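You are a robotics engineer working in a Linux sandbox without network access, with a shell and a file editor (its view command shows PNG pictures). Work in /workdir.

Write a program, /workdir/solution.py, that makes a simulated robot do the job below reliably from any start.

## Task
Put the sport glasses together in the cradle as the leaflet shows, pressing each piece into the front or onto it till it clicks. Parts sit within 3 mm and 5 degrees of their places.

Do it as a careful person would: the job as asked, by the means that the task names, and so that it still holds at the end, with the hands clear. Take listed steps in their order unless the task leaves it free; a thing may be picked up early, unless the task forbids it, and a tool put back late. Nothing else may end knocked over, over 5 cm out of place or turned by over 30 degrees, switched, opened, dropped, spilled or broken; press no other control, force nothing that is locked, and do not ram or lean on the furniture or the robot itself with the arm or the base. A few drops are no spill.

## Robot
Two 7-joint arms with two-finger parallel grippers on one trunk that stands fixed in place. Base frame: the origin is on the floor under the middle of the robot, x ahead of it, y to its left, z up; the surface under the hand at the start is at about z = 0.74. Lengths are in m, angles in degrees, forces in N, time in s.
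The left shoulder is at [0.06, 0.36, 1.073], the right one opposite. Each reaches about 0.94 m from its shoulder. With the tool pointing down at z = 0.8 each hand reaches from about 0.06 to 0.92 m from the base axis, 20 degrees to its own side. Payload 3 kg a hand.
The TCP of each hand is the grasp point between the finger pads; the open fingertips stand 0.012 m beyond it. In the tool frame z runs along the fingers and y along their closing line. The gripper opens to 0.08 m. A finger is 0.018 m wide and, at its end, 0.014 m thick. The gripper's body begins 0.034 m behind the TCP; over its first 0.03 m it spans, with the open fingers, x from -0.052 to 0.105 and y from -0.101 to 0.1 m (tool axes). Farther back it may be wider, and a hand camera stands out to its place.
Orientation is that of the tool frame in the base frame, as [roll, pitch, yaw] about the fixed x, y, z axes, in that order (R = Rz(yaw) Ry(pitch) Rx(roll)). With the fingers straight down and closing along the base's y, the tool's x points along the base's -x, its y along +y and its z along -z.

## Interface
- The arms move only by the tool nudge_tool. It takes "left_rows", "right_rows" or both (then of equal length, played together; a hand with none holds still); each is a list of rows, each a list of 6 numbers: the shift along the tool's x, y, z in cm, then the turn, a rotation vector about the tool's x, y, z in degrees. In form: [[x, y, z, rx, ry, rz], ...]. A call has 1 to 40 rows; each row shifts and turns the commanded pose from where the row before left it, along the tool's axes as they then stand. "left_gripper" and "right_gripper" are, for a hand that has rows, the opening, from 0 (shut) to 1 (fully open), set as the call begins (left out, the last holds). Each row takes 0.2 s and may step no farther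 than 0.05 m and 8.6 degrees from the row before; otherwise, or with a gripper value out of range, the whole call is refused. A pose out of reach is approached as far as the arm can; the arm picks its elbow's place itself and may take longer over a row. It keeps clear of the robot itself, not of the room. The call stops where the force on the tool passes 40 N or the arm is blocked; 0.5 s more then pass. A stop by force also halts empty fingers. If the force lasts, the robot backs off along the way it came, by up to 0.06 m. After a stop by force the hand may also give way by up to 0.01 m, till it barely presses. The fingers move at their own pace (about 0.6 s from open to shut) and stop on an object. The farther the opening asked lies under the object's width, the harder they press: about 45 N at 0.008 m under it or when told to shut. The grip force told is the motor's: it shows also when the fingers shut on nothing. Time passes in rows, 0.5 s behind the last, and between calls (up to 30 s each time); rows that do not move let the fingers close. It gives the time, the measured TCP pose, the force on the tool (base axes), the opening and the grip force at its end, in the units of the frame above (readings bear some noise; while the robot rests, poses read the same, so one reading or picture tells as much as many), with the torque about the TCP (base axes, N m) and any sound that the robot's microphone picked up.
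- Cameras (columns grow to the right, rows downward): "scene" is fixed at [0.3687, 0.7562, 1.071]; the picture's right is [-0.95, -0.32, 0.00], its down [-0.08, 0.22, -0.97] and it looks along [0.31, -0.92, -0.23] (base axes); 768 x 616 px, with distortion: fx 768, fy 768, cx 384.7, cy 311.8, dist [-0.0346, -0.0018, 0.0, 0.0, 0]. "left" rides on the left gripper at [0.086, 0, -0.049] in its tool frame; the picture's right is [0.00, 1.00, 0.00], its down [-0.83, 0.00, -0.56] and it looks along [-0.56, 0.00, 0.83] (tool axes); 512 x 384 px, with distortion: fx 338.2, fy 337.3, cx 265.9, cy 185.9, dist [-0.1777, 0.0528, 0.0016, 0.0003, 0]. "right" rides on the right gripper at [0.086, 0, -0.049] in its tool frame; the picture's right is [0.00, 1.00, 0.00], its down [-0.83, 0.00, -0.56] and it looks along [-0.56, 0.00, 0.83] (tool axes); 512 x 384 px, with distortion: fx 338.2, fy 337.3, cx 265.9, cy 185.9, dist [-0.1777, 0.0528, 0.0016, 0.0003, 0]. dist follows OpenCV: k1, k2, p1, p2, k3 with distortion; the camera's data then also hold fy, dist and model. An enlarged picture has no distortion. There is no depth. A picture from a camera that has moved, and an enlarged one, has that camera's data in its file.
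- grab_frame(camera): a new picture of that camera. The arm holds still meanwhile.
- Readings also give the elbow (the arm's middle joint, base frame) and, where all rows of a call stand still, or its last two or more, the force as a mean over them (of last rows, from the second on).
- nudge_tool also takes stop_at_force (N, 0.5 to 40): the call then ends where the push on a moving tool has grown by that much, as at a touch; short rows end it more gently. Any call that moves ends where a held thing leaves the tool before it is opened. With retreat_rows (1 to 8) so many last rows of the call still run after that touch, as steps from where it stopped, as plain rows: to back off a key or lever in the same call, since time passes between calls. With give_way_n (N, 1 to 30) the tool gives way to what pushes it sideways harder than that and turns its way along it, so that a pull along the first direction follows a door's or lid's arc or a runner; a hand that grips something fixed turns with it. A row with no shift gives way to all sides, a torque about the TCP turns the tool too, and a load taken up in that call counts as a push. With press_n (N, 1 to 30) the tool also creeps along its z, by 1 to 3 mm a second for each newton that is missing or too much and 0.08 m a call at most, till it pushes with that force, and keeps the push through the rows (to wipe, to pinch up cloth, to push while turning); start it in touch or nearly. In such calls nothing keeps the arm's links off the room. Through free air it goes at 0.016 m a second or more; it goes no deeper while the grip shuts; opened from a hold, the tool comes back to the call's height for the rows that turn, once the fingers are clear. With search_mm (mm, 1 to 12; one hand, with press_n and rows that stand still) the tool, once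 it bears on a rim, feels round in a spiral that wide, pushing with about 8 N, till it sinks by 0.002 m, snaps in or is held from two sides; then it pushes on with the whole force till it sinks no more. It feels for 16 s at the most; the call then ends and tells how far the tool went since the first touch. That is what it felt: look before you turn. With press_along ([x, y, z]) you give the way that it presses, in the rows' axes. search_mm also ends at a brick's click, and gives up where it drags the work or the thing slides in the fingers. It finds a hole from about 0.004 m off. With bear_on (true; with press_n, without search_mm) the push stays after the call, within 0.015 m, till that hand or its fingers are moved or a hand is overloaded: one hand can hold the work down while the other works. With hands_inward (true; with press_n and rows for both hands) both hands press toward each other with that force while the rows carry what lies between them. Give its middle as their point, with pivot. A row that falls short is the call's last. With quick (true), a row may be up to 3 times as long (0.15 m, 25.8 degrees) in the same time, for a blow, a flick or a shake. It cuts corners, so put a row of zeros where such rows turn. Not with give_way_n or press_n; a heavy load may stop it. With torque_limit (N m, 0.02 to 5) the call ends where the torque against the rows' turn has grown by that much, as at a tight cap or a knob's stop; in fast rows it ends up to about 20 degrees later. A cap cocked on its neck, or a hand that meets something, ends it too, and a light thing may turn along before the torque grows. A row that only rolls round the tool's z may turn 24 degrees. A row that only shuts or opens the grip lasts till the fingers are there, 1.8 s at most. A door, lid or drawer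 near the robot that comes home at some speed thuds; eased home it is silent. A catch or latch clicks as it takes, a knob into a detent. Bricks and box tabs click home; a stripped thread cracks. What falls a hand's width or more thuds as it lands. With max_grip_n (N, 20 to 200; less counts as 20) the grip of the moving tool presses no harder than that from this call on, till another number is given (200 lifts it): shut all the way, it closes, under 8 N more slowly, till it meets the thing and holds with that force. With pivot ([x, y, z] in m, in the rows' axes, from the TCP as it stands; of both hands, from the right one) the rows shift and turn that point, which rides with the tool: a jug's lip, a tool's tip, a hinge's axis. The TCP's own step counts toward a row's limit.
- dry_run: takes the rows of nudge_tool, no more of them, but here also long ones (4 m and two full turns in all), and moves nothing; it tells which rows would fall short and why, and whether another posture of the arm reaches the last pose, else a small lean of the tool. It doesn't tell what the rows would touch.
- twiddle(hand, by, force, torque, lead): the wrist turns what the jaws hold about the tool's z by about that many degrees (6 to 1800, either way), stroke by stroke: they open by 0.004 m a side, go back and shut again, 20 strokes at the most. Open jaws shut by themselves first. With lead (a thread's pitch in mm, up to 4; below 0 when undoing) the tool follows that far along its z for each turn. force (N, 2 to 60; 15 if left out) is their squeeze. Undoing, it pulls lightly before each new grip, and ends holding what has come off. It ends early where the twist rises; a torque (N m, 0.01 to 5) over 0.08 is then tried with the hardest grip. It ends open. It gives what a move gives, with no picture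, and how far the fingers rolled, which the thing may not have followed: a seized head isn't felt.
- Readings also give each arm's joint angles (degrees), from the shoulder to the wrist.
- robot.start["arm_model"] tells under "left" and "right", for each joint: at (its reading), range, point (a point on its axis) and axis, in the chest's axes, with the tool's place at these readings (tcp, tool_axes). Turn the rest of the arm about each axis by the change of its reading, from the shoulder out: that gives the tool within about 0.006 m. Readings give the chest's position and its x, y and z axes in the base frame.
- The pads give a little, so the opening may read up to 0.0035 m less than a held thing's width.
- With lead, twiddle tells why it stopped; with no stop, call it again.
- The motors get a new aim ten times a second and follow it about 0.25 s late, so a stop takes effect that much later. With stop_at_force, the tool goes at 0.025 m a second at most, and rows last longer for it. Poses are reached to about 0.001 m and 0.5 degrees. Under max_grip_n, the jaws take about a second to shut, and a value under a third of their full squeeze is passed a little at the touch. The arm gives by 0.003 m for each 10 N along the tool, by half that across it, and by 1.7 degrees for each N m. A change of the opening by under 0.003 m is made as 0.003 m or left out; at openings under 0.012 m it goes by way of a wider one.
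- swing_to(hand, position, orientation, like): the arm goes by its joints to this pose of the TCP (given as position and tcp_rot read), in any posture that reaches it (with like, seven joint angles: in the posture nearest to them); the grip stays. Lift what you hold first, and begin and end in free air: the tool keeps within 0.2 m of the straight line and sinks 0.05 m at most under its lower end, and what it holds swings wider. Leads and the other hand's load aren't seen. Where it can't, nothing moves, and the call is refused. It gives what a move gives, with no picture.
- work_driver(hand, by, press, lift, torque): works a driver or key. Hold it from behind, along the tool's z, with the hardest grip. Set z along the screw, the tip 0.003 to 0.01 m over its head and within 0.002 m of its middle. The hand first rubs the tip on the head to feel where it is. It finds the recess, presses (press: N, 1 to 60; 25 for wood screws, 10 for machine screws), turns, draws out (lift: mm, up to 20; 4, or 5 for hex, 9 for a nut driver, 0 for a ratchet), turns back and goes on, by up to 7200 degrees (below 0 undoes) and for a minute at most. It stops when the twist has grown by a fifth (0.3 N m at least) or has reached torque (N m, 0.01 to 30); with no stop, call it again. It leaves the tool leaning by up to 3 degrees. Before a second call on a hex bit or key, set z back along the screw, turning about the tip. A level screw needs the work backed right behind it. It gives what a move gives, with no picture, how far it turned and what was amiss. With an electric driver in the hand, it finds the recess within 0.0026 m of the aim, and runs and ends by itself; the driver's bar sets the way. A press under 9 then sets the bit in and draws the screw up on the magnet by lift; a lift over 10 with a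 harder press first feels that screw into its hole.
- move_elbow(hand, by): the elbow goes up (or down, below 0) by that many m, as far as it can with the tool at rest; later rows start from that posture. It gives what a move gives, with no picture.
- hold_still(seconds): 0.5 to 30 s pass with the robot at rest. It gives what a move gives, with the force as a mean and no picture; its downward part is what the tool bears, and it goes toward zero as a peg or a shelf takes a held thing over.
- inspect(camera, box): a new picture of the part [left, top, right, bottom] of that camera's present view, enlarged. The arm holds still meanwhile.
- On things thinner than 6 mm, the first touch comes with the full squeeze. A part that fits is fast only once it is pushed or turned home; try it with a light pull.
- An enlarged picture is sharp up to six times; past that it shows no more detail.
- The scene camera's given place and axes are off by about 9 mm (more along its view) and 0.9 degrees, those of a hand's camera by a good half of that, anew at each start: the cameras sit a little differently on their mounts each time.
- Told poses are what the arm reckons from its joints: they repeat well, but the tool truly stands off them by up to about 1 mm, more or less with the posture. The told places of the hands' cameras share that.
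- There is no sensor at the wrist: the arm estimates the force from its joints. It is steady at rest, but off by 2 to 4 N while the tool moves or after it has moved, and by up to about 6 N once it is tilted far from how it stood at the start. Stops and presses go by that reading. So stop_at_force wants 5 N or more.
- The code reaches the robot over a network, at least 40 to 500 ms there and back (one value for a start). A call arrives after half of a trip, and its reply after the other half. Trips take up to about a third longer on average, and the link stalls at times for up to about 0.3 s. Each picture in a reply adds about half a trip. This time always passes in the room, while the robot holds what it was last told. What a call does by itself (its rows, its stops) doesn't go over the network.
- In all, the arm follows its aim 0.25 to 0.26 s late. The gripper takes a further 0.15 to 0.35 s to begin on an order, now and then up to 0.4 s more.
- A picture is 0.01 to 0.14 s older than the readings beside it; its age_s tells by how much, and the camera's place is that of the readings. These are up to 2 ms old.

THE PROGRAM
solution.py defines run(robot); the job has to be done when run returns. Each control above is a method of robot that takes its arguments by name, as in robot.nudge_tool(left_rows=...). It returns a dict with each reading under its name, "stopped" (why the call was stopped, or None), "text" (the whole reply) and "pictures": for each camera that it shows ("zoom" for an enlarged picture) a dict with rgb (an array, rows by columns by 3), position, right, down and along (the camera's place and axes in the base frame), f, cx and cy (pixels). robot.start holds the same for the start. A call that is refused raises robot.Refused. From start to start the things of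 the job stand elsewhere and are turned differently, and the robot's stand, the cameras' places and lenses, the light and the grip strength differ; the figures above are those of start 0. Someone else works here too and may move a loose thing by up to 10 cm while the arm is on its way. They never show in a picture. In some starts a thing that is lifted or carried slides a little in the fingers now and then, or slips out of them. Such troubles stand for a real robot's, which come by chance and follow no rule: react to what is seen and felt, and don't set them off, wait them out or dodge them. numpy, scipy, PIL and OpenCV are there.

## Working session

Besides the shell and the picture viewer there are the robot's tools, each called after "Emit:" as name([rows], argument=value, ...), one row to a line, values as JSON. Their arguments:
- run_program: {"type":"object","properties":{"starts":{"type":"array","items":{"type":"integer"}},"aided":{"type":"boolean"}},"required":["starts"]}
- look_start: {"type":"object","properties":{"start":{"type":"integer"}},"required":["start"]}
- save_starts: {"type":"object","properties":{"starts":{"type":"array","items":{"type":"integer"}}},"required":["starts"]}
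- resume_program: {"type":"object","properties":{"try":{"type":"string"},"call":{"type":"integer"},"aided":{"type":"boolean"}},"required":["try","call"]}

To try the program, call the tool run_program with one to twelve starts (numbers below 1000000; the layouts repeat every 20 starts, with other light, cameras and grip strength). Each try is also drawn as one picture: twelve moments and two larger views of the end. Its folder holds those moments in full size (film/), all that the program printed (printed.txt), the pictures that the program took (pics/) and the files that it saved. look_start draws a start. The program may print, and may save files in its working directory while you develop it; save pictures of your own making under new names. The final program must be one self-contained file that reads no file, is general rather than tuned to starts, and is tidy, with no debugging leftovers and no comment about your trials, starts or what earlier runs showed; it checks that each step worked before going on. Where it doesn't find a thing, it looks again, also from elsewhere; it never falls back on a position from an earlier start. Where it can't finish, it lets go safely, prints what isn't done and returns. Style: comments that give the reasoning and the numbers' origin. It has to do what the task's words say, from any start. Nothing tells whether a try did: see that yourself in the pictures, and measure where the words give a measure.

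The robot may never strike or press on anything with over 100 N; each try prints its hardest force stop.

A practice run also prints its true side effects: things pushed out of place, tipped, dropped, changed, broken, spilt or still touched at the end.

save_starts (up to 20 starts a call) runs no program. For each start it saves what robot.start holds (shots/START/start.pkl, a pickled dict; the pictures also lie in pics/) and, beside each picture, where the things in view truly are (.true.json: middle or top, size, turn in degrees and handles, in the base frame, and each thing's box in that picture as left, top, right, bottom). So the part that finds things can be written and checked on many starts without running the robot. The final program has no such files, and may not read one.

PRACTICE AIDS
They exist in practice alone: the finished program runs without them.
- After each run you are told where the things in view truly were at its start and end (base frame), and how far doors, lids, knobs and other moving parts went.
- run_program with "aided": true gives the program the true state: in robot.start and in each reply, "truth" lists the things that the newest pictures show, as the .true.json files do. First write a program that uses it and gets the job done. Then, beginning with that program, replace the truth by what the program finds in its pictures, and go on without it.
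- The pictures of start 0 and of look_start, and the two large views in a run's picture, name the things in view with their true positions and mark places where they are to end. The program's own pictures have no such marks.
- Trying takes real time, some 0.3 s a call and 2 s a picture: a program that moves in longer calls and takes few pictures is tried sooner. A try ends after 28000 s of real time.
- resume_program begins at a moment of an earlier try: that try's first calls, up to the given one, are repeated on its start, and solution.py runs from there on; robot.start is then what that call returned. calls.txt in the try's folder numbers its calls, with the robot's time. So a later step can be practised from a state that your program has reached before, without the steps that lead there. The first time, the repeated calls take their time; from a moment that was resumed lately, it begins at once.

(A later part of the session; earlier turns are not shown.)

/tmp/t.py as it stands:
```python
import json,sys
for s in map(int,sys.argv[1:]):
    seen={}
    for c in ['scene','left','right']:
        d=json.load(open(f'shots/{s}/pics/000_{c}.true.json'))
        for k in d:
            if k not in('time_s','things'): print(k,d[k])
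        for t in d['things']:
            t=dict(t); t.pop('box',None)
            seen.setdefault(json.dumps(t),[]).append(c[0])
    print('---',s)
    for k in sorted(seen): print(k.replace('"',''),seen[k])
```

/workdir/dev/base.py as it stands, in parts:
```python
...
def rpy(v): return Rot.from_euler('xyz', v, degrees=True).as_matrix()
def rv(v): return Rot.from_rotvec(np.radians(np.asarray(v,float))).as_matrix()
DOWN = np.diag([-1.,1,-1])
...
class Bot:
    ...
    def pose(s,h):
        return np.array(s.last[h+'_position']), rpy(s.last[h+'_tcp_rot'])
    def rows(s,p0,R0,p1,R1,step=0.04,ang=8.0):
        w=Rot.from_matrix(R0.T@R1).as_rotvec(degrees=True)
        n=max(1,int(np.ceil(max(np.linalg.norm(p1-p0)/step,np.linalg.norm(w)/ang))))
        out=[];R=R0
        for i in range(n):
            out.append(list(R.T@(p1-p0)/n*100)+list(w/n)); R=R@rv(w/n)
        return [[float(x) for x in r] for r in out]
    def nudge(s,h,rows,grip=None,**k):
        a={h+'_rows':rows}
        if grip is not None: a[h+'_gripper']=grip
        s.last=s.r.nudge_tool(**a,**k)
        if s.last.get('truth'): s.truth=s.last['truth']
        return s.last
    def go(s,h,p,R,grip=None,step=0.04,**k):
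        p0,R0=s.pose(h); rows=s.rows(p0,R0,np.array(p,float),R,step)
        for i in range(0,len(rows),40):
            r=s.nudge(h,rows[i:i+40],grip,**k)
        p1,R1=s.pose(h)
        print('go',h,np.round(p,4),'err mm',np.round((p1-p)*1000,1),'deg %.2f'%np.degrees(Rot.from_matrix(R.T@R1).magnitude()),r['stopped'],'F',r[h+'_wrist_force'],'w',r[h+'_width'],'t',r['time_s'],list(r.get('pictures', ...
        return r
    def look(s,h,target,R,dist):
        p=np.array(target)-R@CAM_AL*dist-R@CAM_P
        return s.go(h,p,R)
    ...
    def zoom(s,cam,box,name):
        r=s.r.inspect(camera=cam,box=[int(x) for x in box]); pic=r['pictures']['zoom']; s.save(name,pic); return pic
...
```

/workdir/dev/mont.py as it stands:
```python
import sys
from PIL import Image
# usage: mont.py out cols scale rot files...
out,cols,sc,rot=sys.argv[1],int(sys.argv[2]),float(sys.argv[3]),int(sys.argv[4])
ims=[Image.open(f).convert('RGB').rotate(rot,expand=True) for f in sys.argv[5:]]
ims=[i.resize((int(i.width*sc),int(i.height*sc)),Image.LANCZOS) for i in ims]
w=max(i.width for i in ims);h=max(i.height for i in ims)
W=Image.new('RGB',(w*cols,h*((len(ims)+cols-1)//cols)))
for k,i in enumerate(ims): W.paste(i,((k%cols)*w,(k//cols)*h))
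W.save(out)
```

View /workdir/v/m.png

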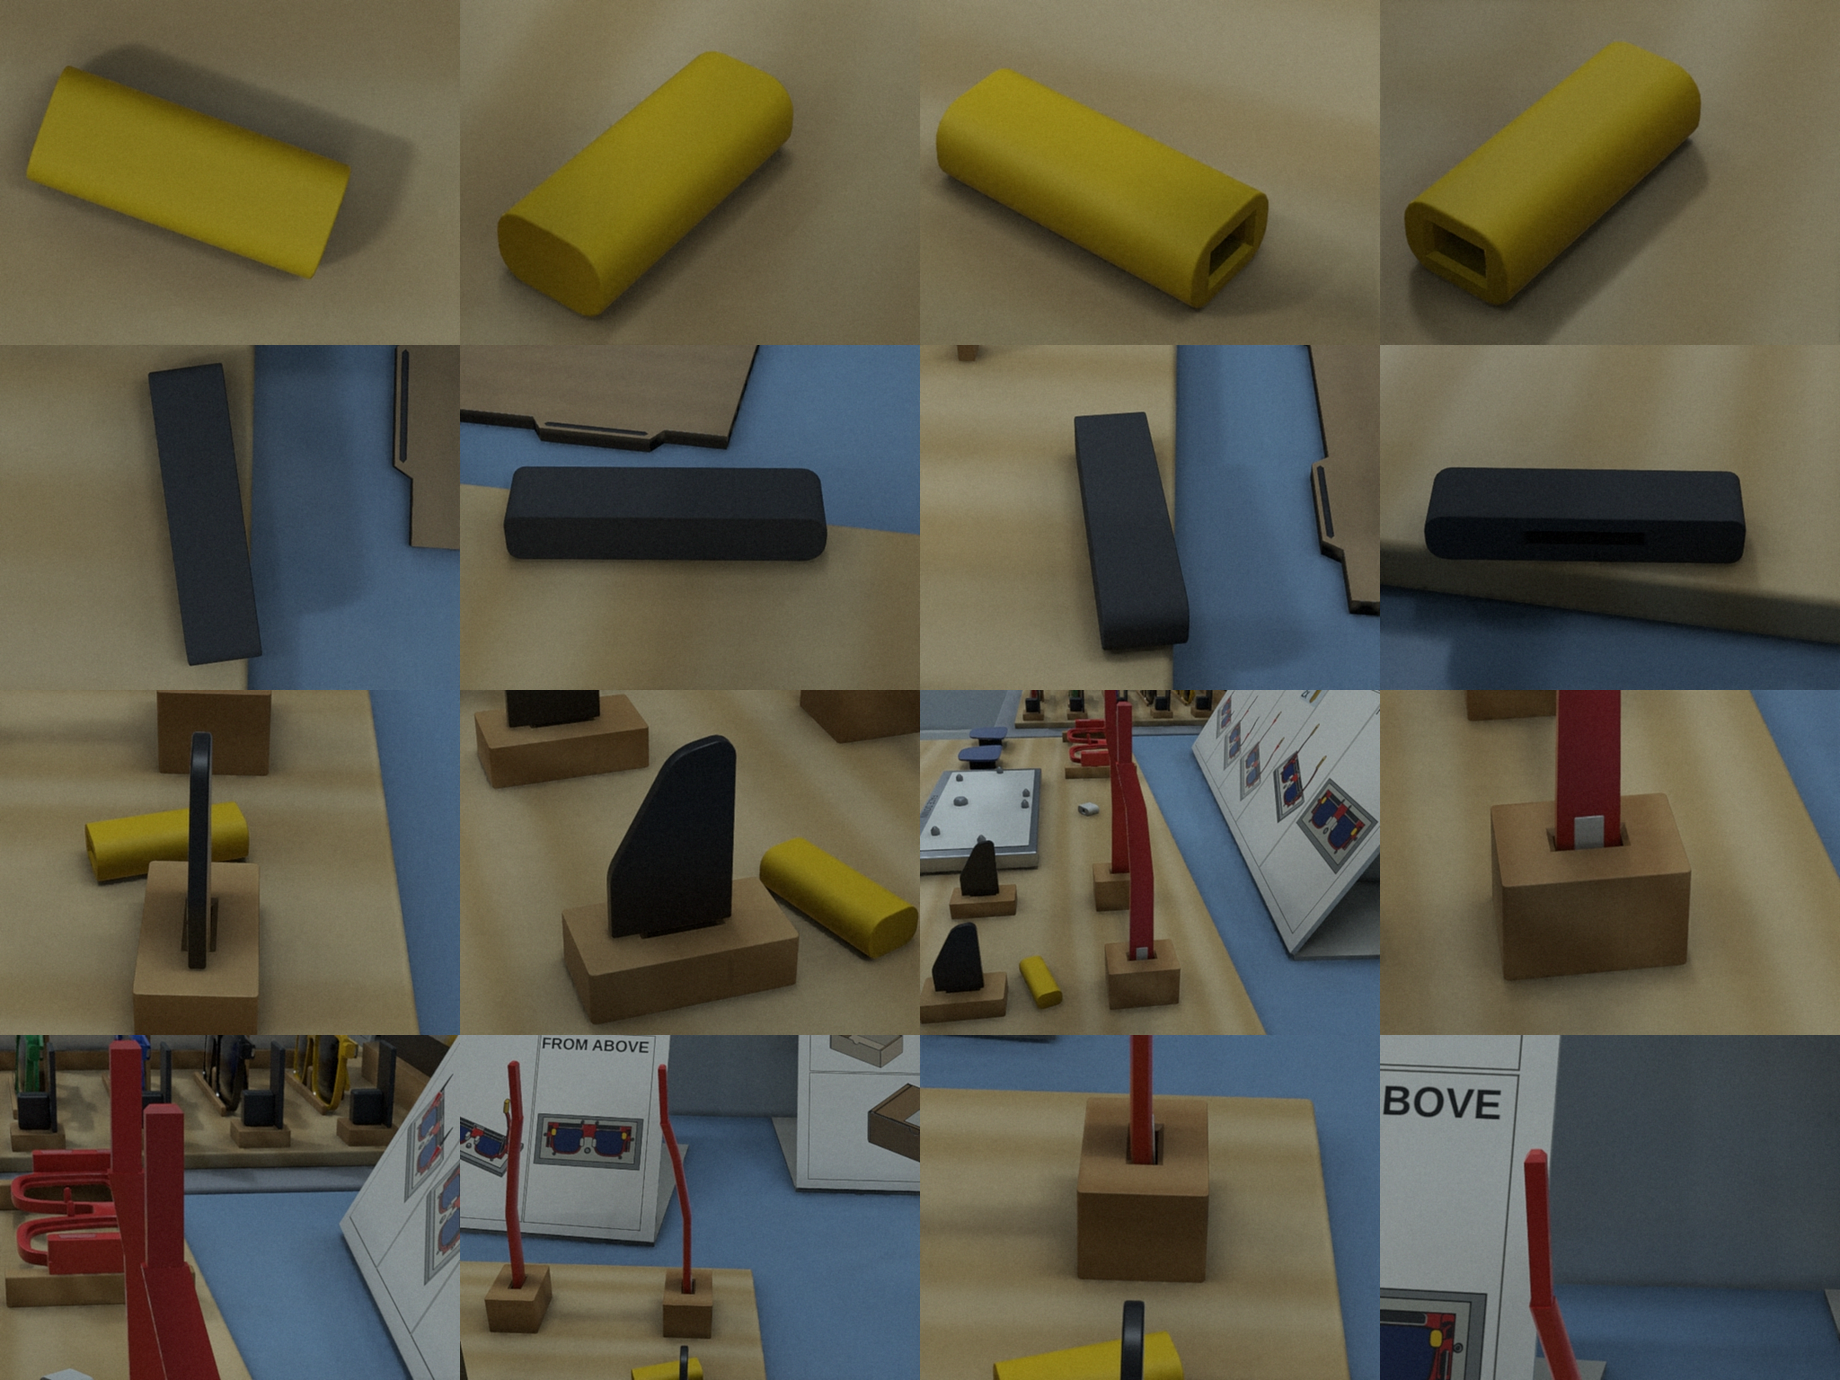

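View /workdir/v/m2.png

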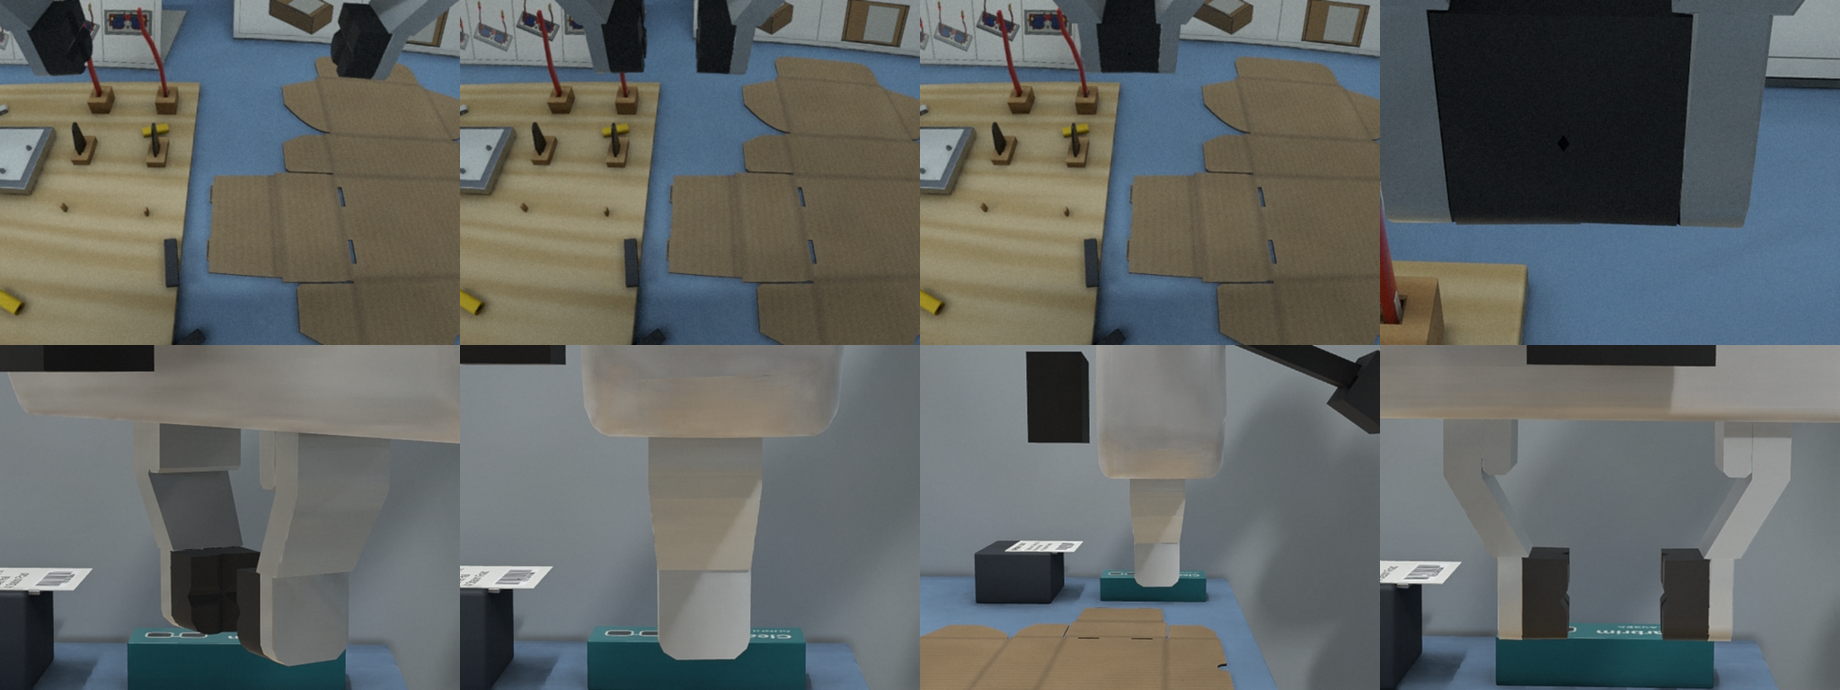

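```bash
cd /workdir
python3 - <<'E'
import pickle,numpy as np,sys
sys.path.insert(0,'dev')
from base import *
np.set_printoptions(precision=4,suppress=True,linewidth=200)
for s in range(0,8):
    d=pickle.load(open(f'shots/{s}/start.pkl','rb'))
    for h in('left','right'):
        p=d['pictures'][h];R=rpy(d[h+'_tcp_rot'])
        print(s,h,R.T@(p['position']-d[h+'_position']),R.T@p['along'],p['f'],p['fy'],p['cx'],p['cy'],p['dist'])
E
```

```text
0 left [ 0.0856  0.0002 -0.0496] [-0.5614 -0.0005  0.8275] 338.2 337.3 265.9 185.9 [-0.1777  0.0528  0.0016  0.0003  0.    ]
0 right [ 0.0861  0.0003 -0.0483] [-0.5606  0.0002  0.828 ] 338.2 337.3 265.9 185.9 [-0.1777  0.0528  0.0016  0.0003  0.    ]
1 left [ 0.0854  0.0005 -0.0494] [-0.563   0.0012  0.8264] 338.2 337.3 265.9 185.9 [-0.1777  0.0528  0.0016  0.0003  0.    ]
1 right [ 0.0862  0.0004 -0.0483] [-0.5625  0.0011  0.8268] 338.2 337.3 265.9 185.9 [-0.1777  0.0528  0.0016  0.0003  0.    ]
2 left [ 0.0854  0.0006 -0.0495] [-0.563   0.0004  0.8265] 338.2 337.3 265.9 185.9 [-0.1777  0.0528  0.0016  0.0003  0.    ]
2 right [ 0.0862  0.0002 -0.048 ] [-0.5629  0.0004  0.8266] 338.2 337.3 265.9 185.9 [-0.1777  0.0528  0.0016  0.0003  0.    ]
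3 left [ 0.0855  0.0002 -0.0497] [-0.5638 -0.0008  0.826 ] 338.2 337.3 265.9 185.9 [-0.1777  0.0528  0.0016  0.0003  0.    ]
3 right [ 0.0863  0.0001 -0.0484] [-0.5626 -0.0005  0.8268] 338.2 337.3 265.9 185.9 [-0.1777  0.0528  0.0016  0.0003  0.    ]
4 left [ 0.0854  0.0002 -0.0497] [-0.5624 -0.0025  0.8268] 338.2 337.3 265.9 185.9 [-0.1777  0.0528  0.0016  0.0003  0.    ]
4 right [ 0.0863 -0.0001 -0.048 ] [-0.5618 -0.0024  0.8273] 338.2 337.3 265.9 185.9 [-0.1777  0.0528  0.0016  0.0003  0.    ]
5 left [ 0.0856  0.0001 -0.0497] [-0.5624 -0.0007  0.8269] 338.2 337.3 265.9 185.9 [-0.1777  0.0528  0.0016  0.0003  0.    ]
5 right [ 0.0864  0.0001 -0.048 ] [-0.5627 -0.0005  0.8267] 338.2 337.3 265.9 185.9 [-0.1777  0.0528  0.0016  0.0003  0.    ]
6 left [ 0.0857  0.0003 -0.0496] [-0.5609 -0.0009  0.8278] 338.2 337.3 265.9 185.9 [-0.1777  0.0528  0.0016  0.0003  0.    ]
6 right [ 0.0863 -0.     -0.0481] [-0.561  -0.0012  0.8278] 338.2 337.3 265.9 185.9 [-0.1777  0.0528  0.0016  0.0003  0.    ]
7 left [ 0.0858  0.0002 -0.0494] [-0.5611 -0.0002  0.8278] 338.2 337.3 265.9 185.9 [-0.1777  0.0528  0.0016  0.0003  0.    ]
7 right [ 0.0864  0.     -0.0481] [-0.5617 -0.0003  0.8273] 338.2 337.3 265.9 185.9 [-0.1777  0.0528  0.0016  0.0003  0.    ]
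```

Emit:
save_starts(starts=[21,44])

```text
shots/21: start.pkl, pics/000_scene.true.json, pics/000_right.true.json, pics/000_left.true.json
shots/44: start.pkl, pics/000_scene.true.json, pics/000_right.true.json, pics/000_left.true.json
```

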